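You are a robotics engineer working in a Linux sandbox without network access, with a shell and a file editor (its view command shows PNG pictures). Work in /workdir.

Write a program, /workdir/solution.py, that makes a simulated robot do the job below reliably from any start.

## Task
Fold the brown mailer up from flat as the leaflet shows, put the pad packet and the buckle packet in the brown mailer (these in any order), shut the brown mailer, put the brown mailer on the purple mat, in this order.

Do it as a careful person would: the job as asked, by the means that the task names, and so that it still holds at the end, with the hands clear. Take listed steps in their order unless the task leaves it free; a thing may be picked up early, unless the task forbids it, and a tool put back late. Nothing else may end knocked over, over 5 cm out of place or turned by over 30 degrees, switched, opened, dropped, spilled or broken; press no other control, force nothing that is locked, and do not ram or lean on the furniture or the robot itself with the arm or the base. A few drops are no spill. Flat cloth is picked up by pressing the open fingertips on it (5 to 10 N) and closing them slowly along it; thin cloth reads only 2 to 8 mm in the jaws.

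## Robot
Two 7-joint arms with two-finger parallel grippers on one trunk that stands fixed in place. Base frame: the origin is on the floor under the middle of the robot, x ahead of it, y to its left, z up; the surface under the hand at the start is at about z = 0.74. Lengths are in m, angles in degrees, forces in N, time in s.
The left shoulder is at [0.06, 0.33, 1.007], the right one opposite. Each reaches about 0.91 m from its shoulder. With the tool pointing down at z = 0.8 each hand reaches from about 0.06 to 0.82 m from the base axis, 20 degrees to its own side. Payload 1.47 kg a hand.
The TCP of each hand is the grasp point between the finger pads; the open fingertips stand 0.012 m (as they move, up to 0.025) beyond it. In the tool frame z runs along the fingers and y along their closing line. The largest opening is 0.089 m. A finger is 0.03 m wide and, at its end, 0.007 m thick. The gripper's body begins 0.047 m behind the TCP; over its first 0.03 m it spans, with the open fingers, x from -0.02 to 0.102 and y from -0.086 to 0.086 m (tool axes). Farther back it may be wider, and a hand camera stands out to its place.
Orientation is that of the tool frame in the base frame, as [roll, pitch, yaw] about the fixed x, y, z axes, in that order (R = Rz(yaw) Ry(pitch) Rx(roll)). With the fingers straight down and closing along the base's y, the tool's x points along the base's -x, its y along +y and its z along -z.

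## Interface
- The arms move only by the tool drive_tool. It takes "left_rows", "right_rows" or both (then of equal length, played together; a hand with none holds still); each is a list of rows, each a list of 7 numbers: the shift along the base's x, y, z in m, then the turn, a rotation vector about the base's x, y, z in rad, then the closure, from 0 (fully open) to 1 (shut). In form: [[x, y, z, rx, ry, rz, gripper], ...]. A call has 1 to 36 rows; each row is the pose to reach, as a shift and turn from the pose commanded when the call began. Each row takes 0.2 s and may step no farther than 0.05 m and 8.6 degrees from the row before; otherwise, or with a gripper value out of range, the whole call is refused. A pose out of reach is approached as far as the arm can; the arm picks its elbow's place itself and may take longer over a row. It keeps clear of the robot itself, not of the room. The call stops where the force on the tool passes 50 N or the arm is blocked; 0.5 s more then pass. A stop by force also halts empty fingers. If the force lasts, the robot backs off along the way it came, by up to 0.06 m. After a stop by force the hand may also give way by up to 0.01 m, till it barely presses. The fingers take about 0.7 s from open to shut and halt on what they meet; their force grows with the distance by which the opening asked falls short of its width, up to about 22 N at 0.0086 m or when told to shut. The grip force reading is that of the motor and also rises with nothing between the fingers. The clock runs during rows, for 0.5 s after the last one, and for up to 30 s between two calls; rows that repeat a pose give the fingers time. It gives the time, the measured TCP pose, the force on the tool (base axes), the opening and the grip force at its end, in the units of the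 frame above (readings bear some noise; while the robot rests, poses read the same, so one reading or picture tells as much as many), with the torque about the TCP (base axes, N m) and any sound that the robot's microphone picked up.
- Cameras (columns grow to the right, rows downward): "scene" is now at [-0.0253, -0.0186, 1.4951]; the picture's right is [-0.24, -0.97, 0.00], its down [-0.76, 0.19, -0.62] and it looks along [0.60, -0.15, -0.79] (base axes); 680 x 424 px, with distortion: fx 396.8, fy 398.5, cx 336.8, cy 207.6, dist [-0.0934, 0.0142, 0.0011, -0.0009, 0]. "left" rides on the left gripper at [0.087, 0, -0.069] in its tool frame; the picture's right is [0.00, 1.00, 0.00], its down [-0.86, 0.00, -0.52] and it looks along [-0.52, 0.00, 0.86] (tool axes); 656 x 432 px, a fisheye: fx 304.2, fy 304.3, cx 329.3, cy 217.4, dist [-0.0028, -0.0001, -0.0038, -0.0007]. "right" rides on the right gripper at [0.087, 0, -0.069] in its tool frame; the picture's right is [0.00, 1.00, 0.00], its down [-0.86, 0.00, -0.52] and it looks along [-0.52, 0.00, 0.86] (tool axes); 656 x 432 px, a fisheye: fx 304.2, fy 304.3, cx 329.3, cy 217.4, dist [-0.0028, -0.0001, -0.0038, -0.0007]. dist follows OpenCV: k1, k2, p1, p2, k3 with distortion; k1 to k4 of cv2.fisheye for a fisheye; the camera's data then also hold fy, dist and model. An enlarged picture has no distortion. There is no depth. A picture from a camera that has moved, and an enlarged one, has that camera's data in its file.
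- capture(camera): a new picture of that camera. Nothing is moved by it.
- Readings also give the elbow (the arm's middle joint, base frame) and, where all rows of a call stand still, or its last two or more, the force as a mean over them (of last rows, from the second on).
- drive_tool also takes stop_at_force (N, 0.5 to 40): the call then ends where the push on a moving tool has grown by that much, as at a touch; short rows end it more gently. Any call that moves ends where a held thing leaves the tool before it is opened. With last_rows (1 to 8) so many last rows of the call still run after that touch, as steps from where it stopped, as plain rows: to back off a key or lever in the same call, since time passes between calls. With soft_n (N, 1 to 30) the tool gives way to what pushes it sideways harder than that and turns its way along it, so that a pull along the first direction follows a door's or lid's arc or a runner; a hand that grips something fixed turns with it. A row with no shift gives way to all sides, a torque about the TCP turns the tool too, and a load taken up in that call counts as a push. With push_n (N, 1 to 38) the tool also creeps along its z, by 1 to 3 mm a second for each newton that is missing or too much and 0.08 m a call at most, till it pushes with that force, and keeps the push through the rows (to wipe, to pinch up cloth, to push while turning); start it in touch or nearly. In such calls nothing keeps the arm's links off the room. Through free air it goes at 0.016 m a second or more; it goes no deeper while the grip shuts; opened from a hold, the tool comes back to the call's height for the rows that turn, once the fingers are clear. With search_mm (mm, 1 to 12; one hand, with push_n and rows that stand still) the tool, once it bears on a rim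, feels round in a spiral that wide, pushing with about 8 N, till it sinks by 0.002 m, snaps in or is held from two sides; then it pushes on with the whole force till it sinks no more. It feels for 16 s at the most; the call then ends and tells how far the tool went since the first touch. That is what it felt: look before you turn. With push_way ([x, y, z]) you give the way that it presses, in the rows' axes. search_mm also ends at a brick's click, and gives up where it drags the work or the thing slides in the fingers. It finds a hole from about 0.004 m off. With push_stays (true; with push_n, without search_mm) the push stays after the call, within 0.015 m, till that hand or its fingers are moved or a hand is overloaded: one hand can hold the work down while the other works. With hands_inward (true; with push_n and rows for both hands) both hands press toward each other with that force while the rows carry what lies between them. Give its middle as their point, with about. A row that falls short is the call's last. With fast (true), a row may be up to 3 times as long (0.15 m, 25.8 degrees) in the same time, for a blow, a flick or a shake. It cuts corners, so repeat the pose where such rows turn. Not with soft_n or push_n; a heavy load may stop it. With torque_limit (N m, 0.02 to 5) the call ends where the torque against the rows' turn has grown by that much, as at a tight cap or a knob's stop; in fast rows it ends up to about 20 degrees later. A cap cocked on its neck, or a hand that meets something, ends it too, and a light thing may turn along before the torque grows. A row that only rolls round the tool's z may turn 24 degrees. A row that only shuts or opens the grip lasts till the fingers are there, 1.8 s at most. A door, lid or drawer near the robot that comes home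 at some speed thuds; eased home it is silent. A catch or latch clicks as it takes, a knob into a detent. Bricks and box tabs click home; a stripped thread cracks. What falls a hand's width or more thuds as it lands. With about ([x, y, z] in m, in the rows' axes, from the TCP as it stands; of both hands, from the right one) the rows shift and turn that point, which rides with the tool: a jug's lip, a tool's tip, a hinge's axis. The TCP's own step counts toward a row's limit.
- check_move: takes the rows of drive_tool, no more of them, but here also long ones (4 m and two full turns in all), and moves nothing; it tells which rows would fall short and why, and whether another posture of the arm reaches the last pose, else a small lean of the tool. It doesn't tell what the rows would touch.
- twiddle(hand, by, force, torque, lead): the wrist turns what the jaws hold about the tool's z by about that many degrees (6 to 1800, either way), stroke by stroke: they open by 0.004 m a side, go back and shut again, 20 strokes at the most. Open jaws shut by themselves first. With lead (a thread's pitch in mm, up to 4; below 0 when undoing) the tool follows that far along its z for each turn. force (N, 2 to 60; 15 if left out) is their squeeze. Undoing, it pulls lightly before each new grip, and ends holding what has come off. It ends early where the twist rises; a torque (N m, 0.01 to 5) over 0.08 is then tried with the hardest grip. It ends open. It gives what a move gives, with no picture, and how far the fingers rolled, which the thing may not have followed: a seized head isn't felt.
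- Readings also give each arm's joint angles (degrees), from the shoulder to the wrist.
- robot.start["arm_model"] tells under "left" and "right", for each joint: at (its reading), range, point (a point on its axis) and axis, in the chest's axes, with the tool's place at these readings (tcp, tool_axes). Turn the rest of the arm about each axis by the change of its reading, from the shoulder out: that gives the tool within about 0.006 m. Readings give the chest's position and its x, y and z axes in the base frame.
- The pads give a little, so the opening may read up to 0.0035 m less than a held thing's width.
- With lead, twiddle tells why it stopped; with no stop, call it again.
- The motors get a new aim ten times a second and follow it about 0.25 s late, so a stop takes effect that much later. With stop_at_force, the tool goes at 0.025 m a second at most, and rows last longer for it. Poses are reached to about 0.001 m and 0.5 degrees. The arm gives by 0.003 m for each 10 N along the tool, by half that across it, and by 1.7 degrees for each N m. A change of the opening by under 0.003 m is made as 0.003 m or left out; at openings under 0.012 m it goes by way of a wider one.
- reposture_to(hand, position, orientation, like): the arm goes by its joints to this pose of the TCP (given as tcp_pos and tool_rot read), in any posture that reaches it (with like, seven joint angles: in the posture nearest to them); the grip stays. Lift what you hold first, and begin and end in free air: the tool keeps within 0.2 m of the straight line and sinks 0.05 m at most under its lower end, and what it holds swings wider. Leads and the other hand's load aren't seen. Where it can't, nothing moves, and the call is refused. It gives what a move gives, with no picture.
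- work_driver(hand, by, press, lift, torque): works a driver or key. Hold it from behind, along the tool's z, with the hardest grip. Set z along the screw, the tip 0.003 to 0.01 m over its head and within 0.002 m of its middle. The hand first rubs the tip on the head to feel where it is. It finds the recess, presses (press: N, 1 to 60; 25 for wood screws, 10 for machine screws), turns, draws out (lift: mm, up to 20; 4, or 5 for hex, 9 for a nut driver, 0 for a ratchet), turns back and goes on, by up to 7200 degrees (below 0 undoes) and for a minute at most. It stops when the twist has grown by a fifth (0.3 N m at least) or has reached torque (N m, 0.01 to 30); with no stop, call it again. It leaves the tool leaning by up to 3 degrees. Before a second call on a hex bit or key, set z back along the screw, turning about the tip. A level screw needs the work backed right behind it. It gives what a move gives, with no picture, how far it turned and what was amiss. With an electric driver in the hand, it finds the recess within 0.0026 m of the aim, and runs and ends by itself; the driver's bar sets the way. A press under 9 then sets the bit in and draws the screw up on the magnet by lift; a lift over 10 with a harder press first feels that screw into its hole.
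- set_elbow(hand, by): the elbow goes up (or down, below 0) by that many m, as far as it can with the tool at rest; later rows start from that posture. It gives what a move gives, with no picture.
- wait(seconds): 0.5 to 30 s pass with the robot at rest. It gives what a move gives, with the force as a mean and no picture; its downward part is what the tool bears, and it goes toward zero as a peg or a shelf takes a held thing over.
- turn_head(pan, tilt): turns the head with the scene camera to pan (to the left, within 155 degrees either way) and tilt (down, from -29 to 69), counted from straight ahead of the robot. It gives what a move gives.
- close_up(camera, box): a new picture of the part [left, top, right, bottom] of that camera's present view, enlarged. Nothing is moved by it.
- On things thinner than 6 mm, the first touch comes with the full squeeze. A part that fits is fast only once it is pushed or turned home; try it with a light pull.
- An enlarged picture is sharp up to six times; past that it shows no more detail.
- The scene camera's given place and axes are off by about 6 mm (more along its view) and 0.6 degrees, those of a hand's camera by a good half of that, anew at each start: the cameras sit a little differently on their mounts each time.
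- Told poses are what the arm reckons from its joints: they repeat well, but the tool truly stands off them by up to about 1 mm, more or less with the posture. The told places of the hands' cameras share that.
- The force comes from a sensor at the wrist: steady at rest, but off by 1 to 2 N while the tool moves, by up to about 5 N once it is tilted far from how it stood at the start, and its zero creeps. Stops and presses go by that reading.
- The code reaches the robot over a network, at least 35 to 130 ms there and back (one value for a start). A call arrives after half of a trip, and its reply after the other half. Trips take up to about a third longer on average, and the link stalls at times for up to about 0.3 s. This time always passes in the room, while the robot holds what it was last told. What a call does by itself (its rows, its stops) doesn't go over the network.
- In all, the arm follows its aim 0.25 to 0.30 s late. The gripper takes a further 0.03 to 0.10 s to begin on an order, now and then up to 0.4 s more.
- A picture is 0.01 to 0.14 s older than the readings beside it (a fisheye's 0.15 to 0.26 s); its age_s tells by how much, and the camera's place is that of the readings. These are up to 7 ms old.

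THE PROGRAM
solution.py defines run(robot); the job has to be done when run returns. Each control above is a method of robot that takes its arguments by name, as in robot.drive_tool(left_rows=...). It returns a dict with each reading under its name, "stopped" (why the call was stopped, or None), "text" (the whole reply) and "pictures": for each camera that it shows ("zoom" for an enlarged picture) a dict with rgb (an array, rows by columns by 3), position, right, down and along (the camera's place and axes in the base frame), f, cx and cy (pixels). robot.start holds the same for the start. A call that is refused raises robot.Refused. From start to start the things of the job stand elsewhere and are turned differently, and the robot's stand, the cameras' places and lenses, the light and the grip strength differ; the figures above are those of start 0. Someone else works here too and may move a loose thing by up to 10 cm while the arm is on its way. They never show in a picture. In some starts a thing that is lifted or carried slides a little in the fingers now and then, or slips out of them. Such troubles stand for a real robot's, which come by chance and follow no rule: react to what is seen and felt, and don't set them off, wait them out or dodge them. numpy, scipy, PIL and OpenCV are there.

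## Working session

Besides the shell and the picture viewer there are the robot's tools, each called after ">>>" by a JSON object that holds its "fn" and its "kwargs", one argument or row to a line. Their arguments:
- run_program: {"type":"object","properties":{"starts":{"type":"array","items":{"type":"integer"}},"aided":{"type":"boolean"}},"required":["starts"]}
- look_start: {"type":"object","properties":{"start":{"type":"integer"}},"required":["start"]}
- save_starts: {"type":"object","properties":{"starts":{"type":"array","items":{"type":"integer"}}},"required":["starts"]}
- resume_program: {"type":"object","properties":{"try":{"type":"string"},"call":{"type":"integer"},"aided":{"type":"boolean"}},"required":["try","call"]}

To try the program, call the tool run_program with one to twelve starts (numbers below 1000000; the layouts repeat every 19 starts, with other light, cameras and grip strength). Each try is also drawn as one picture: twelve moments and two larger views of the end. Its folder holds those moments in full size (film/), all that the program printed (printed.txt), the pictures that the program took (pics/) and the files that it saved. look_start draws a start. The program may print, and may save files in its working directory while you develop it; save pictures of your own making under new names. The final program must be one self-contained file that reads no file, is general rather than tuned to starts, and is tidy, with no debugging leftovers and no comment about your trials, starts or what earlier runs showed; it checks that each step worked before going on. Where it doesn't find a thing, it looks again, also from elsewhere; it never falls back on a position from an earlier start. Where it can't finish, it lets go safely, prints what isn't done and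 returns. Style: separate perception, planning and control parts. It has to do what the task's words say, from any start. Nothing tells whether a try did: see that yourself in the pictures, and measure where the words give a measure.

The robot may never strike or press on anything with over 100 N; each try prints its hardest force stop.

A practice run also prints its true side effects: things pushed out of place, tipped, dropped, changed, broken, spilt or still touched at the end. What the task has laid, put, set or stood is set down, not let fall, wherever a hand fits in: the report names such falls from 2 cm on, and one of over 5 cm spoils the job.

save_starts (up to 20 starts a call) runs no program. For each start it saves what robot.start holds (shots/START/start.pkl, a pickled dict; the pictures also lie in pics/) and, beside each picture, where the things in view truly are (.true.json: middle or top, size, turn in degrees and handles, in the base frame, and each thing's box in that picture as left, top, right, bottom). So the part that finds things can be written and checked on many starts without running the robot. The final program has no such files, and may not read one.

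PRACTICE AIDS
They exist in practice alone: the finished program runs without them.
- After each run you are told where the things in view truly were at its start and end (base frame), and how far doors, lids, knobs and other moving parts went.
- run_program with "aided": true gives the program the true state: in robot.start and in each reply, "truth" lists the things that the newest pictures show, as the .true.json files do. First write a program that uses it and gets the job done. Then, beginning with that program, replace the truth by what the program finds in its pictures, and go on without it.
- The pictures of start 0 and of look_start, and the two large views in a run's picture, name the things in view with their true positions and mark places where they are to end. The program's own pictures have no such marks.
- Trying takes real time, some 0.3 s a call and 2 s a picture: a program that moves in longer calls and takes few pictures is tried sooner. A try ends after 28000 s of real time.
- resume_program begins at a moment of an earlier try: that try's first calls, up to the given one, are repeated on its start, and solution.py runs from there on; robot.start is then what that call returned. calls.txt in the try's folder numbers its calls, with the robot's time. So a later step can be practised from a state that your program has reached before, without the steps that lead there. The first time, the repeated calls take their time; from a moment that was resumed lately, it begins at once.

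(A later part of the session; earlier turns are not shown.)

```bash
cd /workdir && cat src/e_job.py
```

```text
# ================================================================================================
# The job
# ================================================================================================

class Job:
    """The steps of the job, each checked by eye or by feel and tried again where it failed."""

    def __init__(self, robot):
        self.arms, self.eyes = Arms(robot), Eyes(robot)
        self.route = []
        self.steps = [
            ("look the bench over", self.look_over),
            ("lay the blank out", self.lay_out),
            ("measure the blank", lambda: self.calibrate(self.work_place)),
            ("fold the front wall up", self.fold_front),
            ("fold the back wall up", self.fold_back),
            ("fold the right ears in", lambda: self.fold_ears(RIGHT)),
            ("roll the right wall over", lambda: self.roll_side(RIGHT)),
            ("fold the left ears in", lambda: self.fold_ears(LEFT)),
            ("roll the left wall over", lambda: self.roll_side(LEFT)),
            ("square the walls", self.square_walls),
            ("lock the left wall", lambda: self.lock_side(LEFT)),
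            ("lock the right wall", lambda: self.lock_side(RIGHT)),
            ("put the buckle packet in", lambda: self.pack("buckle")),
            ("put the pad packet in", lambda: self.pack("pad")),
            ("fold the tuck flap", self.fold_tuck),
            ("fold the right wing", lambda: self.fold_wing(RIGHT)),
            ("fold the left wing", lambda: self.fold_wing(LEFT)),
            ("shut the lid", self.shut),
            ("put the mailer on the mat", self.dispatch),
        ]
        self.holds = {}
        self.shapes = dict.fromkeys(HAND, "flat")
        self.mat = self.work_place = self.tray_place = self.pivot = None

    def run(self):
        while self.steps:
            self.attempt(self.steps[0][1])
            self.steps.pop(0)

    def attempt(self, step, tries=4):
        for tries_left in reversed(range(tries)):
            try:
                return step()
            except Hitch as hitch:
                if not tries_left:
                    raise GiveUp(hitch) from hitch
                self.withdraw()

    def withdraw(self, fully=False):
        """Take the hands out of the way. A wall that would spring open stays pinched."""
        arms = self.arms
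        for side in HAND:
            if side not in self.holds:
                arms.retreat(side)
        self.let_go(*[side for side, hold in reversed(self.holds.items())
                      if fully or hold is not WALL_PINCH or not arms.on_wall(side)])

    # --- Looking --------------------------------------------------------------------------------

    def find(self, what, finder):
        found = self.eyes.search(finder)
        if found is None:
            raise Hitch(f"the {what} is not in sight")
        return found

    def locate(self):
        """Look at the mailer and take its frame for the moves to come."""
        self.eyes.inspect()
        if not self.eyes.track():
            self.withdraw()
            self.arms.frame = self.find("mailer", self.eyes.find_mailer)
            raise Hitch("the mailer is not where it was")
        self.arms.frame = self.eyes.mailer.place

    def shift_to(self, place):
        """Take the frame in which the mailer will stand once the hands have moved it."""
        self.arms.frame, self.eyes.mailer = place, Mailer(place, self.eyes.mailer.folds)

    def fold(self, name):
        return self.eyes.mailer.folds.get(name, 0)

    # --- Holding --------------------------------------------------------------------------------

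    def hold_down(self, spot, force, posture=None):
        """Press the card on the table with the left hand."""
        arms = self.arms
        if self.holds.get(LEFT) is spot:
            return
        arms.repose(LEFT, spot.moved(-70, -10, 130), posture)
        self.locate()
        arms.follow(LEFT, [spot.moved(z=80)])
        arms.press(LEFT, spot, force)
        self.holds[LEFT] = spot

    def hold_wall(self, side):
        """Pinch a finished side wall."""
        arms = self.arms
        if self.holds.get(side) is WALL_GRIP:
            return
        self.let_go(*HAND)
        above = WALL_GRIP.but(gap=30).backed(75)
        arms.repose(side, above.moved(80, 0, 20).on(side), WIDE_POSTURE)
        self.locate()
        arms.follow(side, on_side(side, [above, above.backed(-25)]))
        arms.probe({side: [WALL_GRIP.but(gap=30).on(side)]})
        arms.follow(side, on_side(side, [WALL_GRIP.but(gap=gap) for gap in (14, 0, 0, 0)]))
        self.holds[side] = WALL_GRIP
        if not arms.on_wall(side):
            raise Hitch("the wall is not between the fingers")
        self.settle(side, 4)

    def centre_tray(self, tolerance):
        """Leave the finished tray at its place, with the hands off it."""
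        if not self.eyes.mailer.place.near(self.tray_place, tolerance, 8):
            self.let_go(*HAND)
            self.hold_wall(RIGHT)
        self.let_go(*HAND)

    def settle(self, side, depth):
        """Bear down on a pinched wall, after drawing the tray to its place if it has strayed."""
        arms, grip = self.arms, self.holds[side].on(side)
        if -side not in self.holds and not arms.frame.near(self.tray_place, 10, 3.5):
            self.shift_to(self.tray_place)
            arms.follow(side, [grip], step=6, swing=2)
        arms.follow(side, [grip.moved(z=-depth)])

    def let_go(self, *sides):
        """Take holding hands off the mailer and out of the way."""
        arms = self.arms
        for side in filter(self.holds.get, sides):
            spot = self.holds.pop(side)
            if spot is WALL_GRIP or spot is WALL_PINCH:
                eased = arms.aimed(side).but(*arms.relaxed(side).tip)
                opened = eased.but(gap=30 if spot is WALL_GRIP else 84)
                arms.follow(side, [eased, opened, opened, opened.backed(85)])
            else:
                arms.lift(side, 85)
            arms.follow(side, [arms.aimed(side).but(x=170 * side, z=120).moved(y=-15)])
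            arms.stand_aside(side)
            if spot is WALL_PINCH:
                self.read_side(side)

    # --- Laying the blank out -------------------------------------------------------------------

    def look_over(self):
        self.arms.clear_view(*HAND)
        self.eyes.face_bench()
        self.choose_places()
        self.calibrate(self.work_place)
        self.arms.clear_view(*HAND)
        self.choose_places()

    def choose_places(self):
        self.mat = self.find("mat", Plan.mat)
        depth, front = self.eyes.plan.free_depth(-200, 160), self.eyes.plan.corners[0, 1]
        self.work_place, self.tray_place = work_place(self.mat, depth, front), tray_place(depth)
        self.pivot = turning_point(self.work_place, depth, front)

    def calibrate(self, place):
        """Show the blank to all the cameras, from over a place."""
        arms, eyes = self.arms, self.eyes
        self.find("blank", eyes.find_mailer)
        arms.frame, views = place, []
        first, last = CALIBRATION_POSES
        for side in HAND:
            arms.repose(side, first.on(side), WIDE_POSTURE)
        for path in ([first], [Pose((first.tip + last.tip) / 2, aim(155)), last]):
            arms.move({side: on_side(side, path + path[-1:] * 2) for side in HAND},
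                      swing=16, fast=True)
            views += [eyes.view(camera) for camera in HAND.values()]
        arms.stand_aside(*HAND)
        if not eyes.calibrate(views):
            raise Hitch("the cameras do not agree on the blank")

    def lay_out(self):
        """Slide the blank to the work place, after taking any packet out of its way."""
        arms, eyes = self.arms, self.eyes
        for tolerance in (12, 20, 20, 20, 25, 30):
            arms.clear_view(*HAND)
            start = self.find("blank", eyes.find_mailer)
            self.route = drag_route(start, self.pivot, self.work_place)
            for name, centre in eyes.plan.packets().items():
                if clearance(centre, self.route) < 45:
                    self.attempt(lambda: self.park(name, self.pick(name)))
            if start.near(self.work_place, tolerance, 4):
                return
            arms.frame, paths = BENCH, drag_stroke(start, self.pivot, self.work_place)
            for side, path in paths.items():
                arms.repose(side, path[0].moved(z=70))
            arms.move({side: path[:1] * 2 for side, path in paths.items()})
            if self.find("blank", eyes.find_mailer).near(start, 10, 4):
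                arms.move(paths, step=3)
        raise Hitch("the blank does not slide")

    def tow(self, place):
        """Draw the mailer to a place by its front wall, unless it is there."""
        arms = self.arms
        self.let_go(*HAND)
        self.locate()
        if arms.frame.near(place, 11, 6):
            return
        over = FRONT_PINCH.but(z=75, gap=50)
        come = [over.moved(90, -15, 45), over.moved(y=-6)]
        arms.follow(RIGHT, come)
        arms.probe({RIGHT: [FRONT_PINCH.but(gap=50).moved(y=-4)]})
        arms.follow(RIGHT, [FRONT_PINCH.but(gap=gap) for gap in (25, 10, 0, 0, 0)])
        self.shift_to(place)
        arms.follow(RIGHT, [FRONT_PINCH], step=6, swing=2)
        arms.follow(RIGHT, [FRONT_PINCH.but(gap=gap) for gap in (10, 30, 50)] + come[::-1])
        arms.stand_aside(RIGHT)
        self.locate()

    # --- Folding the tray -----------------------------------------------------------------------

    def read_wall(self, name):
        """The angle of the front or back wall. Overbending it has turned its ears outward."""
        self.eyes.inspect()
        ears = [f"{word} {name} ear" for word in HAND.values()]
        return self.eyes.read({angle: {name: angle, **dict.fromkeys(ears, -25 * (angle > 60))}
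                               for angle in (*range(0, 51, 2), *range(70, 111, 2))})

    def fold_front(self):
        arms = self.arms
        if not self.eyes.mailer.place.near(self.work_place, 32, 6):
            self.lay_out()
        arms.frame = self.eyes.mailer.place
        self.hold_down(FRONT_HOLD, 30)
        self.locate()
        arms.repose(RIGHT, FRONT_PEEL.hover().moved(x=90))
        if self.fold("front") < 10:
            arms.crack(RIGHT, FRONT_PEEL)
            self.eyes.assume({"front": 13})
        else:
            arms.follow(RIGHT, [FRONT_PEEL.hover().moved(x=35)])
        arms.crease(RIGHT, *front_crease(), seconds=4)
        arms.stand_aside(RIGHT)
        self.let_go(*HAND)
        if self.read_wall("front") < 70:
            raise Hitch("the front wall does not stand")

    def fold_back(self):
        arms, eyes = self.arms, self.eyes
        angle = self.read_wall("back")
        if not eyes.mailer.place.near(self.work_place, 35, 8):
            self.tow(self.work_place)
        if angle < 25:
            self.hold_down(BACK_HOLD, 20, WIDE_POSTURE)
            self.locate()
            arms.repose(RIGHT, BACK_PEEL.hover().moved(x=60, y=-40))
            arms.crack(RIGHT, BACK_PEEL)
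            arms.raise_flap(RIGHT, BACK_PEEL, 95)
            came_up = arms.force(RIGHT)[1] > 1
            arms.follow(RIGHT, back_release())
            if not came_up:
                raise Hitch("the back wall did not come up")
            eyes.assume({"back": 39})
            arms.lift(LEFT, 90)
            arms.follow(LEFT, [FLAP_HOLD.moved(z=90)])
            arms.press(LEFT, FLAP_HOLD, 25)
            self.holds[LEFT] = FLAP_HOLD
        else:
            self.hold_down(FLAP_HOLD, 25)
            arms.repose(RIGHT, Pose((220, 60, 190), aim(0)))
        arms.crease(RIGHT, *back_crease(min(self.fold("back") - 3, 70)), seconds=4)
        arms.stand_aside(RIGHT)
        self.let_go(*HAND)
        if self.read_wall("back") < 82:
            raise Hitch("the back wall does not stand")
        eyes.read_fold("front", 60, 100, 2)

    def hold_for(self, side):
        """Steady the tray while the hand of a side builds that side."""
        if -side in self.holds:
            return
        if self.shapes[-side] == "rolled":
            self.hold_wall(-side)
        elif side == RIGHT:
            self.tow(self.tray_place._replace(x=self.work_place.x))
            self.hold_down(FLOOR_HOLD, 18, WIDE_POSTURE)
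        else:
            self.roll_side(RIGHT)

    def fold_ears(self, side):
        arms, eyes = self.arms, self.eyes
        ears = {1: f"{HAND[side]} back ear", -1: f"{HAND[side]} front ear"}
        self.hold_for(side)
        self.locate()
        for way, name in ears.items():
            if self.fold(name) < 75:
                come, bend, leave = ear_crease(side, way)
                arms.crease(side, come + bend, leave, seconds=3.5)
        if self.shapes[-side] != "rolled":
            arms.follow(side, back_nudge(side, 84))
        arms.stand_aside(side)
        eyes.assume(dict.fromkeys(ears.values(), 92))
        eyes.inspect()
        eyes.read_fold("back", 64, 100, 2)
        eyes.read_fold("front", 64, 100, 2)
        if min([eyes.read_fold(name, -40, 120, 4) for name in ears.values()]) < 75:
            raise Hitch("an ear does not stay folded")

    def read_side(self, side):
        self.eyes.inspect()
        self.shapes[side] = self.eyes.read({name: roll_folds(side, name) for name in ROLL_SHAPES})
        return self.shapes[side]

    def roll_side(self, side):
        """Roll a side wall over its ears and keep it pinched."""
        arms, peel = self.arms, SIDE_PEEL[side]
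        if side in self.holds:
            return
        shape = self.read_side(side)
        self.hold_for(side)
        self.locate()
        if shape in ("flat", "cracked", "sagging"):
            arms.follow(side, [peel.hover()])
            arms.tare(side)
            if shape == "flat":
                arms.crack(side, peel)
            arms.raise_flap(side, peel, 100)
            arms.crease(side, *roll_over(side), seconds=2)
        if shape == "rolled":
            arms.follow(side, [WALL_PINCH.but(z=z, gap=30).on(side) for z in (110, 24)])
            arms.follow(side, [WALL_PINCH.on(side)] * 4)
        else:
            arms.follow(side, roll_gather(side))
            arms.follow(side, roll_home(side))
        self.holds[side] = WALL_PINCH
        if not arms.on_wall(side):
            raise Hitch("the side wall did not close")
        self.eyes.assume(roll_folds(side, "rolled"))
        if self.holds[-side] is FLOOR_HOLD:
            self.let_go(-side)
        self.settle(side, 6)

    def square_walls(self):
        """Push the front and back walls upright, so that their ears sink under the crests."""
        arms, eyes = self.arms, self.eyes
        self.hold_for(LEFT)
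        self.let_go(LEFT)
        self.locate()
        for good_enough in (84, 78):
            arms.follow(LEFT, back_nudge(LEFT, 97) + front_nudge(LEFT, 97))
            arms.stand_aside(LEFT)
            eyes.inspect()
            if min(eyes.read_fold(name, 70, 100, 2) for name in ("back", "front")) >= good_enough:
                return
        raise Hitch("the walls lean outward")

    def lock_side(self, side):
        """Draw the liner's tab into the floor by sliding the pinch down, then press it home."""
        arms = self.arms
        self.roll_side(side)
        for _ in range(9):
            arms.follow(side, [arms.aimed(side).moved(*arms.force(side)[:2] / 2, -2.5)] * 4)
            if arms.heard("click"):
                break
        else:
            arms.wait(6)
        self.let_go(side)
        if self.shapes[side] == "rolled":
            self.locate()
            arms.follow(side, [CREST_PRESS.moved(z=50).on(side)])
            arms.press(side, CREST_PRESS.on(side), 20)
            self.holds[side] = CREST_PRESS
            arms.wait(2)
            self.let_go(side)
            self.eyes.assume({"front": 90, "back": 90})
        if self.read_side(side) != "rolled":
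            raise Hitch("the side wall did not lock")

    # --- Handling the packets -------------------------------------------------------------------

    def obstacles(self, name, place):
        """Points of the tall things and of the low things around a packet."""
        plan = self.eyes.plan
        low = [CARD.edges(self.eyes.mailer)[0]]
        tall = np.r_[low[0], plan.leaflet_points[::23] + 90 * Z]
        for other, centre in plan.packets().items():
            if other != name and np.linalg.norm(centre - place.origin) < 130:
                neighbour = self.eyes.find_packet(plan, other) or Place(*centre[:2], place.yaw)
                low.append(footprint(other, neighbour))
        return tall, np.concatenate(low)

    def pick(self, name):
        """Take a packet in the left hand and lift it off the table. Gives the grasp."""
        arms, eyes = self.arms, self.eyes
        arms.frame = BENCH
        arms.clear_view(LEFT)
        rough = self.find(f"{name} packet", lambda plan: eyes.find_packet(plan, name))
        grasp = choose_grasp(name, rough, *self.obstacles(name, rough))
        gap = grasp.opening
        arms.repose(LEFT, grasp.pose(rough.x, rough.y).moved(z=90))
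        arms.follow(LEFT, [grasp.pose(rough.x, rough.y).moved(z=35).but(gap=gap)] * 2)
        place, clarity = fit_packet(eyes.view("left"), name, rough)
        if clarity < CLEAR_EDGES or abs(wrap(place.yaw - rough.yaw, 180)) > 20:
            raise Hitch(f"the {name} packet is not where it was")
        grasp = grasp._replace(camera=grasp.camera + wrap(place.yaw - grasp.camera, 90))
        spot = grasp.pose(place.x, place.y).but(gap=gap)
        arms.follow(LEFT, [spot.moved(z=22)])
        arms.probe({LEFT: [spot]})
        held = spot.but(gap=grasp.width - 10)
        arms.follow(LEFT, [held.moved(z=z) for z in (0, 0, 0, 0, 8, CARRYING_HEIGHT)], holding=True)
        if abs(arms.gap(LEFT) - grasp.width) > 5:
            raise Hitch(f"the {name} packet is not in the fingers")
        return grasp

    def set_down(self, pose):
        """Lower the held packet to a pose and let go. Tells whether it got far enough down."""
        arms, start = self.arms, self.arms.aimed(LEFT)
        arms.follow(LEFT, [pose.but(gap=start.gap)], step=5, holding=True, stop_at_force=5)
        if arms.aimed(LEFT).tip[2] > pose.tip[2] + 28:
            arms.follow(LEFT, [start], holding=True)
            return False
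        opened = arms.aimed(LEFT).but(gap=arms.gap(LEFT) + 8)
        arms.follow(LEFT, [opened] * 4 + [opened.backed(20), opened.backed(85)])
        return True

    def park(self, name, grasp):
        """Put a held packet down out of the blank's way."""
        arms, plan = self.arms, self.eyes.plan
        others = [centre for other, centre in plan.packets().items() if other != name]
        x, y, _ = parking_spot(arms.aimed(LEFT).tip, others, self.route, plan.corners)
        arms.follow(LEFT, [arms.aimed(LEFT).but(x, y)], step=25, holding=True)
        self.set_down(grasp.pose(x, y))

    def is_packed(self, name):
        self.arms.clear_view(LEFT)
        self.locate()
        return self.eyes.evidence.holds(self.eyes.mailer, name)

    def pack(self, name):
        arms = self.arms
        self.centre_tray(35)
        if self.is_packed(name):
            return
        grasp = self.pick(name)
        if grasp.lean != GRASP_LEAN or grasp.width != PACKET_SIZE[name][1]:
            self.park(name, grasp)
            grasp = self.pick(name)
        self.locate()
        start = arms.aimed(LEFT)
        path, berth = into_tray(name, start, grasp)
        path = [start] + [pose.but(gap=start.gap) for pose in path]
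        arms.follow(LEFT, path, step=25, holding=True)
        if self.set_down(berth):
            arms.follow(LEFT, [arms.aimed(LEFT).but(-170, LANE_Y, 120)])
        else:
            arms.follow(LEFT, path[::-1], step=25, holding=True)
            self.set_down(start.moved(z=-CARRYING_HEIGHT))
        if not self.is_packed(name):
            raise Hitch(f"the {name} packet is not in the mailer")

    # --- Shutting and carrying ------------------------------------------------------------------

    def fold_tuck(self):
        arms = self.arms
        self.hold_wall(LEFT)
        self.locate()
        come, bend, leave = tuck_crease(self.fold("tuck"))
        arms.repose(RIGHT, come[0].moved(x=30), TUCK_POSTURE)
        arms.follow(RIGHT, come)
        arms.crease(RIGHT, bend, leave, seconds=4)
        arms.stand_aside(RIGHT)
        self.eyes.inspect()
        if self.eyes.read_fold("tuck", 0, 100, 4) < 55:
            raise Hitch("the tuck flap does not stay folded")

    def fold_wing(self, side):
        arms = self.arms
        self.hold_wall(-side)
        self.locate()
        come, bend, leave = wing_crease(side)
        arms.repose(side, come[0], WING_POSTURE)
        arms.crease(side, come + bend, leave, seconds=4)
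        arms.stand_aside(side)
        self.eyes.inspect()
        if self.eyes.read_fold(f"{HAND[side]} wing", 0, 120, 4) < 78:
            raise Hitch("the wing does not stay folded")

    def shut(self):
        arms = self.arms
        if self.fold("lid") < 84:
            self.lower_lid()
        self.locate()
        arms.follow(RIGHT, [SIDE_LOOK.moved(40, 0, 60)] + [SIDE_LOOK] * 3)
        lid = self.eyes.read_lid("right")
        arms.stand_aside(RIGHT)
        if lid < 84:
            raise Hitch("the lid is not shut")

    def lower_lid(self):
        arms, eyes = self.arms, self.eyes
        self.centre_tray(14)
        come, steer, enter, press, leave = lid_shutting()
        arms.repose(RIGHT, CREST_HOLD.moved(80, -10, 60))
        self.locate()
        arms.follow(RIGHT, [CREST_HOLD.moved(*shift) for shift in (
            (30, -10, 50), (5, 0, 12), (0, 0, 3), (0, 0, 0), (0, 0, -3), (0, -1, -6))])
        self.holds[RIGHT] = CREST_HOLD
        arms.repose(LEFT, come[0])
        arms.follow(LEFT, come)
        arms.tare(LEFT)
        arms.follow(LEFT, steer, step=10)
        arms.follow(LEFT, enter, step=2.5)
        jammed = arms.force(LEFT)[2] > 13
        if not jammed:
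            arms.follow(LEFT, press)
            arms.wait(3)
        arms.follow(LEFT, [arms.aimed(LEFT).moved(z=10)] + leave)
        arms.stand_aside(LEFT)
        self.let_go(*HAND)
        eyes.assume({"lid": 35, "tuck": 72} if jammed else {"lid": 90, "tuck": 88})

    def dispatch(self):
        arms, eyes = self.arms, self.eyes
        arms.clear_view(RIGHT)
        self.mat = eyes.survey().mat() or self.mat
        goal = spot_on_mat(self.mat)
        start_lean, end_lean = carrying_lean(eyes.mailer.place), carrying_lean(goal)
        for side, pose in clamp(-40, start_lean, 60).items():
            arms.repose(side, pose, LEANING_POSTURE if side == LEFT else None)
        self.locate()
        start = arms.frame

        def both(pairs):
            arms.move({side: [pair[side] for pair in pairs] for side in HAND}, step=20)

        arms.probe({side: [pose] for side, pose in clamp(-12, start_lean).items()})
        arms.tare(RIGHT)
        both([clamp(squeeze, start_lean) for squeeze in (-2, 4.5, 4.5)])
        if arms.force(RIGHT)[0] < 3:
            raise Hitch("the hands do not bear on the mailer")
        both([clamp(4.5, start_lean, lift) for lift in (3, 8, 14)])
        arms.frame = BENCH
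        both([{side: pose.out_of(Place(*(1 - s) * np.array(start) + s * np.array(goal)))
               for side, pose in clamp(4.5, start_lean + s * (end_lean - start_lean), 14).items()}
              for s in np.linspace(0, 1, 13)[1:]])
        self.shift_to(goal)
        both([clamp(squeeze, end_lean, lift) for squeeze, lift in (
            (4.5, 8), (4.5, 4), (4.5, 1), (4.5, 1), (0, 1), (-4, 1), (-14, 1), (-25, 100))])
        arms.clear_view(*HAND)
        self.locate()
        if not arms.frame.near(eyes.survey().mat() or self.mat, 30, 10):
            raise Hitch("the mailer is not on the mat")


def run(robot):
    job = Job(robot)
    try:
        job.run()
    except (GiveUp, Hitch, robot.Refused) as trouble:
        print(f"Stopped: {trouble}. Not done: {', '.join(what for what, _ in job.steps)}.")
        try:
            job.withdraw(fully=True)
        except (Hitch, robot.Refused) as trouble:
            print(f"The hands could not be taken clear: {trouble}.")
```

>>> {"fn": "run_program", "kwargs": {
  "starts": [76,77,78,79,80,81,82,83,84,85,87,89],
  "aided": true
}}

```text
start 76: the program ran to its end; ended at 855 s after 412 calls; force stops 0; side effects: none; picture: runs/071_start76/film.png
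truly, at the start (base frame, m): brown mailer middle [0.697, -0.086, 0.741], turned 92.0 degrees; pad packet middle [0.518, 0.122, 0.748], turned -80.0 degrees; brown mailer inside top [0.693, -0.086, 0.743], turned 92.0 degrees; buckle packet middle [0.478, 0.209, 0.748], turned -5.0 degrees; purple mat top [0.62, -0.45, 0.742], turned -90.0 degrees; brown mailer tuck flap middle [0.464, -0.094, 0.741], turned to -0.0 degrees (shut 90.0, open 0.0); brown mailer left lid wing middle [0.542, -0.189, 0.741], turned to 0.0 degrees (shut 90.0, open 0.0); brown mailer right lid wing middle [0.535, 0.006, 0.741], turned to 0.0 degrees (shut 90.0, open 0.0); brown mailer lid middle [0.539, -0.091, 0.741], turned to -0.0 degrees (shut 90.0, open 0.0); brown mailer right back ear middle [0.615, 0.019, 0.741], turned to 0.0 degrees (shut 90.0, open 0.0); brown mailer left back ear middle [0.623, -0.196, 0.741], turned to 0.0 degrees (shut 90.0, open 0.0); brown mailer back wall middle [0.617, -0.089, 0.741], turned to -0.0 degrees (shut 90.0, open 0.0); brown mailer right inner wall middle [0.691, 0.094, 0.741], turned to -0.0 degrees (shut 90.0, open 0.0); brown mailer right wall top middle [0.692, 0.063, 0.741], turned to -0.0 degrees (shut 90.0, open 0.0); brown mailer right outer wall middle [0.693, 0.031, 0.741], turned to -0.0 degrees (shut 90.0, open 0.0); brown mailer left outer wall middle [0.701, -0.203, 0.741], turned to -0.0 degrees (shut 90.0, open 0.0)
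truly, at the end (base frame, m): brown mailer middle [0.607, -0.438, 0.743], turned -89.0 degrees; pad packet middle [0.609, -0.412, 0.753], turned -180.0 degrees; brown mailer front wall middle [0.555, -0.438, 0.772], turned to 89.3 degrees (shut 90.0, open 0.0); brown mailer tuck flap middle [0.558, -0.438, 0.771], turned to 88.3 degrees (shut 90.0, open 0.0); brown mailer lid middle [0.607, -0.438, 0.798], turned to 91.2 degrees (shut 90.0, open 0.0); brown mailer left front ear middle [0.576, -0.353, 0.771], turned to 89.5 degrees (shut 90.0, open 0.0); brown mailer left wall top middle [0.606, -0.352, 0.8], turned to 92.5 degrees (shut 90.0, open 0.0); brown mailer right front ear middle [0.579, -0.523, 0.771], turned to 89.6 degrees (shut 90.0, open 0.0); brown mailer right wall top middle [0.608, -0.523, 0.8], turned to 92.5 degrees (shut 90.0, open 0.0); brown mailer left lid wing middle [0.607, -0.36, 0.778], turned to 88.9 degrees (shut 90.0, open 0.0); brown mailer left inner wall middle [0.606, -0.356, 0.773], turned to 86.7 degrees (shut 90.0, open 0.0); brown mailer right lid wing middle [0.609, -0.515, 0.778], turned to 88.9 degrees (shut 90.0, open 0.0); brown mailer left outer wall middle [0.606, -0.349, 0.772], turned to 89.5 degrees (shut 90.0, open 0.0); brown mailer right inner wall middle [0.608, -0.519, 0.773], turned to 86.8 degrees (shut 90.0, open 0.0); brown mailer right outer wall middle [0.608, -0.526, 0.772], turned to 89.5 degrees (shut 90.0, open 0.0); lamp box middle [0.51, 0.671, 0.761], turned -3.0 degrees
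truly, parts that move: brown mailer tuck flap turns from 90 (shut) to 0 (open) degrees: -0 at the start, -0.4 to 125.3 on the way, 88.3 at the end; brown mailer left lid wing turns from 90 (shut) to 0 (open) degrees: 0 at the start, 0 to 154.9 on the way, 88.9 at the end; brown mailer right lid wing turns from 90 (shut) to 0 (open) degrees: 0 at the start, -8.9 to 153 on the way, 88.9 at the end; brown mailer lid turns from 90 (shut) to 0 (open) degrees: -0 at the start, -8.4 to 91.3 on the way, 91.2 at the end; brown mailer right back ear turns from 90 (shut) to 0 (open) degrees: 0 at the start, -61.6 to 155.8 on the way, 89.5 at the end; brown mailer left back ear turns from 90 (shut) to 0 (open) degrees: 0 at the start, -61.6 to 158.8 on the way, 89.5 at the end; brown mailer back wall turns from 90 (shut) to 0 (open) degrees: -0 at the start, -0 to 158.3 on the way, 91.1 at the end; brown mailer right inner wall turns from 90 (shut) to 0 (open) degrees: -0 at the start, -0 to 109.4 on the way, 86.8 at the end

start 77: the program ran to its end; ended at 934 s after 460 calls; force stops 0; side effects: none; picture: runs/071_start77/film.png
truly, at the start (base frame, m): brown mailer middle [0.477, -0.129, 0.741], turned -97.0 degrees; pad packet middle [0.698, 0.091, 0.748], turned 61.0 degrees; brown mailer inside top [0.481, -0.129, 0.743], turned -97.0 degrees; buckle packet middle [0.773, 0.2, 0.748], turned 101.0 degrees; purple mat top [0.57, -0.45, 0.742], turned -90.0 degrees; lamp box middle [0.46, 0.671, 0.761], turned -3.0 degrees; header sign middle [0.64, 0.695, 0.785], turned 0.0 degrees; pad box middle [0.46, 0.759, 0.756], turned -2.0 degrees; brown mailer right front ear middle [0.385, -0.225, 0.741], turned to -0.0 degrees (shut 90.0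, open 0.0); brown mailer right wall top middle [0.458, -0.276, 0.741], turned to -0.0 degrees (shut 90.0, open 0.0); brown mailer right inner wall middle [0.454, -0.307, 0.741], turned to -0.0 degrees (shut 90.0, open 0.0); brown mailer right outer wall middle [0.462, -0.245, 0.741], turned to -0.0 degrees (shut 90.0, open 0.0); brown mailer front wall middle [0.398, -0.119, 0.741], turned to 0.0 degrees (shut 90.0, open 0.0); brown mailer right back ear middle [0.541, -0.245, 0.741], turned to 0.0 degrees (shut 90.0, open 0.0); brown mailer back wall middle [0.556, -0.139, 0.741], turned to -0.0 degrees (shut 90.0, open 0.0); brown mailer right lid wing middle [0.622, -0.246, 0.741], turned to 0.0 degrees (shut 90.0, open 0.0)
truly, at the end (base frame, m): brown mailer middle [0.57, -0.45, 0.743], turned -89.0 degrees; pad packet middle [0.572, -0.424, 0.753], turned 1.0 degrees; brown mailer front wall middle [0.518, -0.451, 0.772], turned to 89.3 degrees (shut 90.0, open 0.0); brown mailer tuck flap middle [0.521, -0.451, 0.771], turned to 88.3 degrees (shut 90.0, open 0.0); brown mailer lid middle [0.57, -0.45, 0.798], turned to 91.2 degrees (shut 90.0, open 0.0); brown mailer left wall top middle [0.569, -0.365, 0.8], turned to 92.3 degrees (shut 90.0, open 0.0); brown mailer left front ear middle [0.539, -0.365, 0.771], turned to 89.4 degrees (shut 90.0, open 0.0); brown mailer right wall top middle [0.571, -0.535, 0.801], turned to 86.0 degrees (shut 90.0, open 0.0); brown mailer right front ear middle [0.542, -0.535, 0.771], turned to 89.6 degrees (shut 90.0, open 0.0); brown mailer left lid wing middle [0.57, -0.374, 0.778], turned to 94.3 degrees (shut 90.0, open 0.0); brown mailer left inner wall middle [0.569, -0.369, 0.773], turned to 87.0 degrees (shut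 90.0, open 0.0); brown mailer left outer wall middle [0.568, -0.361, 0.772], turned to 89.5 degrees (shut 90.0, open 0.0); brown mailer right lid wing middle [0.572, -0.526, 0.778], turned to 93.6 degrees (shut 90.0, open 0.0); brown mailer right inner wall middle [0.571, -0.531, 0.773], turned to 93.3 degrees (shut 90.0, open 0.0); brown mailer right outer wall middle [0.571, -0.538, 0.772], turned to 89.5 degrees (shut 90.0, open 0.0); brown mailer back wall middle [0.621, -0.449, 0.772], turned to 91.1 degrees (shut 90.0, open 0.0)
truly, parts that move: brown mailer right front ear turns from 90 (shut) to 0 (open) degrees: -0 at the start, -66.4 to 161.1 on the way, 89.6 at the end; brown mailer right wall top turns from 90 (shut) to 0 (open) degrees: -0 at the start, -0 to 87.4 on the way, 86 at the end; brown mailer right inner wall turns from 90 (shut) to 0 (open) degrees: -0 at the start, -0 to 110.7 on the way, 93.3 at the end; brown mailer right outer wall turns from 90 (shut) to 0 (open) degrees: -0 at the start, -0 to 90.4 on the way, 89.5 at the end; brown mailer front wall turns from 90 (shut) to 0 (open) degrees: 0 at the start, -0.1 to 157.4 on the way, 89.3 at the end; brown mailer right back ear turns from 90 (shut) to 0 (open) degrees: 0 at the start, -30.7 to 153.3 on the way, 89.4 at the end; brown mailer back wall turns from 90 (shut) to 0 (open) degrees: -0 at the start, -0 to 149.3 on the way, 91.1 at the end; brown mailer right lid wing turns from 90 (shut) to 0 (open) degrees: 0 at the start, -6.4 to 161.3 on the way, 93.6 at the end

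start 78: the program ran to its end; ended at 784 s after 398 calls; force stops 0; side effects: none; picture: runs/071_start78/film.png
truly, at the start (base frame, m): brown mailer middle [0.537, 0.06, 0.741], turned -57.0 degrees; pad packet middle [0.519, 0.338, 0.748], turned -155.0 degrees; brown mailer inside top [0.541, 0.062, 0.743], turned -57.0 degrees; buckle packet middle [0.717, 0.36, 0.748], turned 37.0 degrees; purple mat top [0.62, -0.3, 0.742], turned -90.0 degrees; brown mailer right front ear middle [0.531, -0.073, 0.741], turned to -0.0 degrees (shut 90.0, open 0.0); brown mailer front wall middle [0.471, 0.016, 0.741], turned to 0.0 degrees (shut 90.0, open 0.0); brown mailer right outer wall middle [0.602, -0.038, 0.741], turned to -0.0 degrees (shut 90.0, open 0.0); brown mailer right wall top middle [0.619, -0.064, 0.741], turned to -0.0 degrees (shut 90.0, open 0.0); brown mailer right inner wall middle [0.637, -0.09, 0.741], turned to -0.0 degrees (shut 90.0, open 0.0); brown mailer right back ear middle [0.662, 0.013, 0.741], turned to 0.0 degrees (shut 90.0, open 0.0); brown mailer left front ear middle [0.413, 0.106, 0.741], turned to -0.0 degrees (shut 90.0, open 0.0); brown mailer back wall middle [0.604, 0.104, 0.741], turned to -0.0 degrees (shut 90.0, open 0.0); brown mailer left outer wall middle [0.473, 0.157, 0.741], turned to -0.0 degrees (shut 90.0, open 0.0); brown mailer left wall top middle [0.455, 0.184, 0.741], turned to -0.0 degrees (shut 90.0, open 0.0); brown mailer right lid wing middle [0.724, 0.066, 0.741], turned to 0.0 degrees (shut 90.0, open 0.0)
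truly, at the end (base frame, m): brown mailer middle [0.621, -0.299, 0.743], turned -90.0 degrees; pad packet middle [0.625, -0.271, 0.753], turned 1.0 degrees; brown mailer right front ear middle [0.593, -0.384, 0.771], turned to 89.5 degrees (shut 90.0, open 0.0); brown mailer right wall top middle [0.622, -0.384, 0.8], turned to 92.6 degrees (shut 90.0, open 0.0); brown mailer front wall middle [0.57, -0.299, 0.772], turned to 89.3 degrees (shut 90.0, open 0.0); brown mailer tuck flap middle [0.573, -0.299, 0.771], turned to 88.3 degrees (shut 90.0, open 0.0); brown mailer right lid wing middle [0.623, -0.376, 0.778], turned to 89.1 degrees (shut 90.0, open 0.0); brown mailer right outer wall middle [0.622, -0.387, 0.772], turned to 89.5 degrees (shut 90.0, open 0.0); brown mailer right inner wall middle [0.622, -0.38, 0.773], turned to 86.7 degrees (shut 90.0, open 0.0); brown mailer lid middle [0.622, -0.299, 0.798], turned to 91.2 degrees (shut 90.0, open 0.0); brown mailer left front ear middle [0.591, -0.214, 0.771], turned to 89.5 degrees (shut 90.0, open 0.0); brown mailer left wall top middle [0.621, -0.213, 0.8], turned to 92.9 degrees (shut 90.0, open 0.0); brown mailer left lid wing middle [0.622, -0.221, 0.778], turned to 88.9 degrees (shut 90.0, open 0.0); brown mailer left inner wall middle [0.621, -0.217, 0.772], turned to 86.3 degrees (shut 90.0, open 0.0); brown mailer back wall middle [0.672, -0.298, 0.772], turned to 91.1 degrees (shut 90.0, open 0.0); brown mailer left outer wall middle [0.621, -0.21, 0.772], turned to 89.5 degrees (shut 90.0, open 0.0)
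truly, parts that move: brown mailer right front ear turns from 90 (shut) to 0 (open) degrees: -0 at the start, -67.7 to 160.2 on the way, 89.5 at the end; brown mailer front wall turns from 90 (shut) to 0 (open) degrees: 0 at the start, -0.4 to 157.8 on the way, 89.3 at the end; brown mailer right outer wall turns from 90 (shut) to 0 (open) degrees: -0 at the start, -0 to 90.5 on the way, 89.5 at the end; brown mailer right wall top turns from 90 (shut) to 0 (open) degrees: -0 at the start, -0 to 94.4 on the way, 92.6 at the end; brown mailer right inner wall turns from 90 (shut) to 0 (open) degrees: -0 at the start, -0 to 109.4 on the way, 86.7 at the end; brown mailer right back ear turns from 90 (shut) to 0 (open) degrees: 0 at the start, -57.1 to 155.5 on the way, 89.5 at the end; brown mailer left front ear turns from 90 (shut) to 0 (open) degrees: -0 at the start, -67.7 to 161.6 on the way, 89.5 at the end; brown mailer back wall turns from 90 (shut) to 0 (open) degrees: -0 at the start, -0 to 157 on the way, 91.1 at the end

start 79: the program ran to its end; ended at 843 s after 429 calls; force stops 0; side effects: none; picture: runs/071_start79/film.png
truly, at the start (base frame, m): brown mailer middle [0.482, -0.086, 0.742], turned -94.0 degrees; pad packet middle [0.478, 0.319, 0.748], turned -126.0 degrees; brown mailer inside top [0.486, -0.086, 0.743], turned -94.0 degrees; buckle packet middle [0.668, 0.158, 0.748], turned -56.0 degrees; purple mat top [0.57, -0.4, 0.742], turned -90.0 degrees; brown mailer right inner wall middle [0.469, -0.265, 0.743], turned to 0.0 degrees (shut 90.0, open 0.0); brown mailer right wall top middle [0.471, -0.234, 0.743], turned to 0.1 degrees (shut 90.0, open 0.0); brown mailer right outer wall middle [0.473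, -0.202, 0.742], turned to 1.0 degrees (shut 90.0, open 0.0); brown mailer right back ear middle [0.552, -0.198, 0.742], turned to -0.0 degrees (shut 90.0, open 0.0); brown mailer left inner wall middle [0.494, 0.094, 0.742], turned to -0.0 degrees (shut 90.0, open 0.0); brown mailer right front ear middle [0.395, -0.187, 0.742], turned to -0.0 degrees (shut 90.0, open 0.0); brown mailer left wall top middle [0.492, 0.063, 0.742], turned to -0.0 degrees (shut 90.0, open 0.0); brown mailer left front ear middle [0.411, 0.027, 0.742], turned to 0.0 degrees (shut 90.0, open 0.0); brown mailer right lid wing middle [0.633, -0.194, 0.742], turned to 0.0 degrees (shut 90.0, open 0.0); brown mailer left outer wall middle [0.49, 0.031, 0.742], turned to 0.1 degrees (shut 90.0, open 0.0); brown mailer back wall middle [0.561, -0.091, 0.742], turned to -0.0 degrees (shut 90.0, open 0.0)
truly, at the end (base frame, m): brown mailer middle [0.572, -0.402, 0.743], turned -89.0 degrees; pad packet middle [0.578, -0.376, 0.753], turned 1.0 degrees; brown mailer front wall middle [0.521, -0.402, 0.772], turned to 89.3 degrees (shut 90.0, open 0.0); brown mailer tuck flap middle [0.524, -0.402, 0.771], turned to 88.3 degrees (shut 90.0, open 0.0); brown mailer lid middle [0.573, -0.402, 0.798], turned to 91.2 degrees (shut 90.0, open 0.0); brown mailer right wall top middle [0.573, -0.487, 0.8], turned to 92.6 degrees (shut 90.0, open 0.0); brown mailer left wall top middle [0.572, -0.316, 0.8], turned to 92.5 degrees (shut 90.0, open 0.0); brown mailer right lid wing middle [0.574, -0.479, 0.778], turned to 88.9 degrees (shut 90.0, open 0.0); brown mailer left front ear middle [0.542, -0.317, 0.771], turned to 89.9 degrees (shut 90.0, open 0.0); brown mailer right inner wall middle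 [0.573, -0.483, 0.773], turned to 86.7 degrees (shut 90.0, open 0.0); brown mailer right outer wall middle [0.573, -0.49, 0.772], turned to 89.5 degrees (shut 90.0, open 0.0); brown mailer left lid wing middle [0.573, -0.324, 0.778], turned to 89.0 degrees (shut 90.0, open 0.0); brown mailer left inner wall middle [0.572, -0.32, 0.773], turned to 86.8 degrees (shut 90.0, open 0.0); brown mailer left outer wall middle [0.572, -0.313, 0.772], turned to 89.5 degrees (shut 90.0, open 0.0); brown mailer back wall middle [0.623, -0.401, 0.772], turned to 91.1 degrees (shut 90.0, open 0.0); lamp box middle [0.46, 0.721, 0.761], turned -3.0 degrees
truly, parts that move: brown mailer right inner wall turns from 90 (shut) to 0 (open) degrees: 0 at the start, 0 to 109.9 on the way, 86.7 at the end; brown mailer right wall top turns from 90 (shut) to 0 (open) degrees: 0.1 at the start, 0 to 94.2 on the way, 92.6 at the end; brown mailer right outer wall turns from 90 (shut) to 0 (open) degrees: 1 at the start, -0 to 90.5 on the way, 89.5 at the end; brown mailer right back ear turns from 90 (shut) to 0 (open) degrees: -0 at the start, -54.5 to 153.5 on the way, 89.5 at the end; brown mailer left inner wall turns from 90 (shut) to 0 (open) degrees: -0 at the start, -0 to 108.7 on the way, 86.8 at the end; brown mailer right front ear turns from 90 (shut) to 0 (open) degrees: -0 at the start, -65.4 to 158.9 on the way, 89.4 at the end; brown mailer left wall top turns from 90 (shut) to 0 (open) degrees: -0 at the start, -0.6 to 94.1 on the way, 92.5 at the end; brown mailer left front ear turns from 90 (shut) to 0 (open) degrees: 0 at the start, -65.4 to 161.8 on the way, 89.9 at the end

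start 80: the program ran to its end; ended at 797 s after 402 calls; force stops 0; side effects: none; picture: runs/071_start80/film.png
truly, at the start (base frame, m): brown mailer middle [0.525, -0.103, 0.741], turned -46.0 degrees; pad packet middle [0.503, 0.155, 0.748], turned -36.0 degrees; brown mailer inside top [0.528, -0.1, 0.743], turned -46.0 degrees; buckle packet middle [0.703, 0.331, 0.748], turned 149.0 degrees; purple mat top [0.57, -0.4, 0.742], turned -90.0 degrees; lamp box middle [0.46, 0.721, 0.761], turned -3.0 degrees; pad box middle [0.46, 0.809, 0.756], turned -2.0 degrees; header sign middle [0.64, 0.745, 0.785], turned 0.0 degrees; brown mailer front wall middle [0.468, -0.158, 0.741], turned to 0.0 degrees (shut 90.0, open 0.0); brown mailer left front ear middle [0.394, -0.08, 0.741], turned to -0.0 degrees (shut 90.0, open 0.0); brown mailer right front ear middle [0.543, -0.235, 0.741], turned to -0.0 degrees (shut 90.0, open 0.0); brown mailer left outer wall middle [0.444, -0.019, 0.741], turned to -0.0 degrees (shut 90.0, open 0.0); brown mailer right outer wall middle [0.607, -0.187, 0.741], turned to -0.0 degrees (shut 90.0, open 0.0); brown mailer left wall top middle [0.422, 0.004, 0.741], turned to -0.0 degrees (shut 90.0, open 0.0); brown mailer right wall top middle [0.629, -0.21, 0.741], turned to -0.0 degrees (shut 90.0, open 0.0); brown mailer back wall middle [0.583, -0.047, 0.741], turned to -0.0 degrees (shut 90.0, open 0.0)
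truly, at the end (base frame, m): brown mailer middle [0.569, -0.399, 0.743], turned -89.0 degrees; pad packet middle [0.574, -0.371, 0.753], turned -179.0 degrees; brown mailer front wall middle [0.518, -0.4, 0.772], turned to 89.3 degrees (shut 90.0, open 0.0); brown mailer tuck flap middle [0.521, -0.4, 0.771], turned to 88.3 degrees (shut 90.0, open 0.0); brown mailer lid middle [0.57, -0.399, 0.798], turned to 91.2 degrees (shut 90.0, open 0.0); brown mailer right wall top middle [0.571, -0.485, 0.8], turned to 92.4 degrees (shut 90.0, open 0.0); brown mailer left wall top middle [0.568, -0.314, 0.8], turned to 92.8 degrees (shut 90.0, open 0.0); brown mailer right lid wing middle [0.572, -0.477, 0.778], turned to 89.4 degrees (shut 90.0, open 0.0); brown mailer left front ear middle [0.538, -0.315, 0.771], turned to 89.5 degrees (shut 90.0, open 0.0); brown mailer right inner wall middle [0.571, -0.481, 0.773], turned to 86.9 degrees (shut 90.0, open 0.0); brown mailer right outer wall middle [0.571, -0.488, 0.772], turned to 89.5 degrees (shut 90.0, open 0.0); brown mailer left lid wing middle [0.569, -0.322, 0.778], turned to 88.9 degrees (shut 90.0, open 0.0); brown mailer left inner wall middle [0.568, -0.318, 0.772], turned to 86.5 degrees (shut 90.0, open 0.0); brown mailer left outer wall middle [0.567, -0.311, 0.772], turned to 89.5 degrees (shut 90.0, open 0.0); brown mailer back wall middle [0.62, -0.398, 0.772], turned to 91.1 degrees (shut 90.0, open 0.0); lamp box middle [0.46, 0.721, 0.761], turned -3.0 degrees
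truly, parts that move: brown mailer front wall turns from 90 (shut) to 0 (open) degrees: 0 at the start, 0 to 155.1 on the way, 89.3 at the end; brown mailer left front ear turns from 90 (shut) to 0 (open) degrees: -0 at the start, -59.2 to 160.4 on the way, 89.5 at the end; brown mailer right front ear turns from 90 (shut) to 0 (open) degrees: -0 at the start, -59.2 to 160.1 on the way, 89.4 at the end; brown mailer left outer wall turns from 90 (shut) to 0 (open) degrees: -0 at the start, -0.1 to 90.5 on the way, 89.5 at the end; brown mailer right outer wall turns from 90 (shut) to 0 (open) degrees: -0 at the start, -0 to 90.5 on the way, 89.5 at the end; brown mailer left wall top turns from 90 (shut) to 0 (open) degrees: -0 at the start, -0.6 to 94.6 on the way, 92.8 at the end; brown mailer right wall top turns from 90 (shut) to 0 (open) degrees: -0 at the start, -0 to 94.3 on the way, 92.4 at the end; brown mailer back wall turns from 90 (shut) to 0 (open) degrees: -0 at the start, -0 to 155.3 on the way, 91.1 at the end

start 81: the program ran to its end; ended at 786 s after 399 calls; force stops 0; side effects: none; picture: runs/071_start81/film.png
truly, at the start (base frame, m): brown mailer middle [0.467, -0.047, 0.741], turned -136.0 degrees; pad packet middle [0.531, 0.221, 0.748], turned -171.0 degrees; brown mailer inside top [0.47, -0.05, 0.743], turned -136.0 degrees; buckle packet middle [0.381, 0.162, 0.748], turned -89.0 degrees; purple mat top [0.52, -0.4, 0.742], turned -90.0 degrees; brown mailer right lid wing middle [0.507, -0.229, 0.741], turned to 0.0 degrees (shut 90.0, open 0.0); brown mailer left front ear middle [0.49, 0.084, 0.741], turned to -0.0 degrees (shut 90.0, open 0.0); brown mailer right back ear middle [0.444, -0.178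, 0.741], turned to 0.0 degrees (shut 90.0, open 0.0); brown mailer front wall middle [0.412, 0.011, 0.741], turned to 0.0 degrees (shut 90.0, open 0.0); brown mailer lid middle [0.577, -0.161, 0.741], turned to -0.0 degrees (shut 90.0, open 0.0); brown mailer right wall top middle [0.36, -0.15, 0.741], turned to -0.0 degrees (shut 90.0, open 0.0); brown mailer right inner wall middle [0.337, -0.171, 0.741], turned to -0.0 degrees (shut 90.0, open 0.0); brown mailer right outer wall middle [0.383, -0.128, 0.741], turned to -0.0 degrees (shut 90.0, open 0.0); brown mailer left outer wall middle [0.552, 0.034, 0.741], turned to -0.0 degrees (shut 90.0, open 0.0); brown mailer left wall top middle [0.575, 0.056, 0.741], turned to -0.0 degrees (shut 90.0, open 0.0); brown mailer tuck flap middle [0.629, -0.215, 0.741], turned to -0.0 degrees (shut 90.0, open 0.0)
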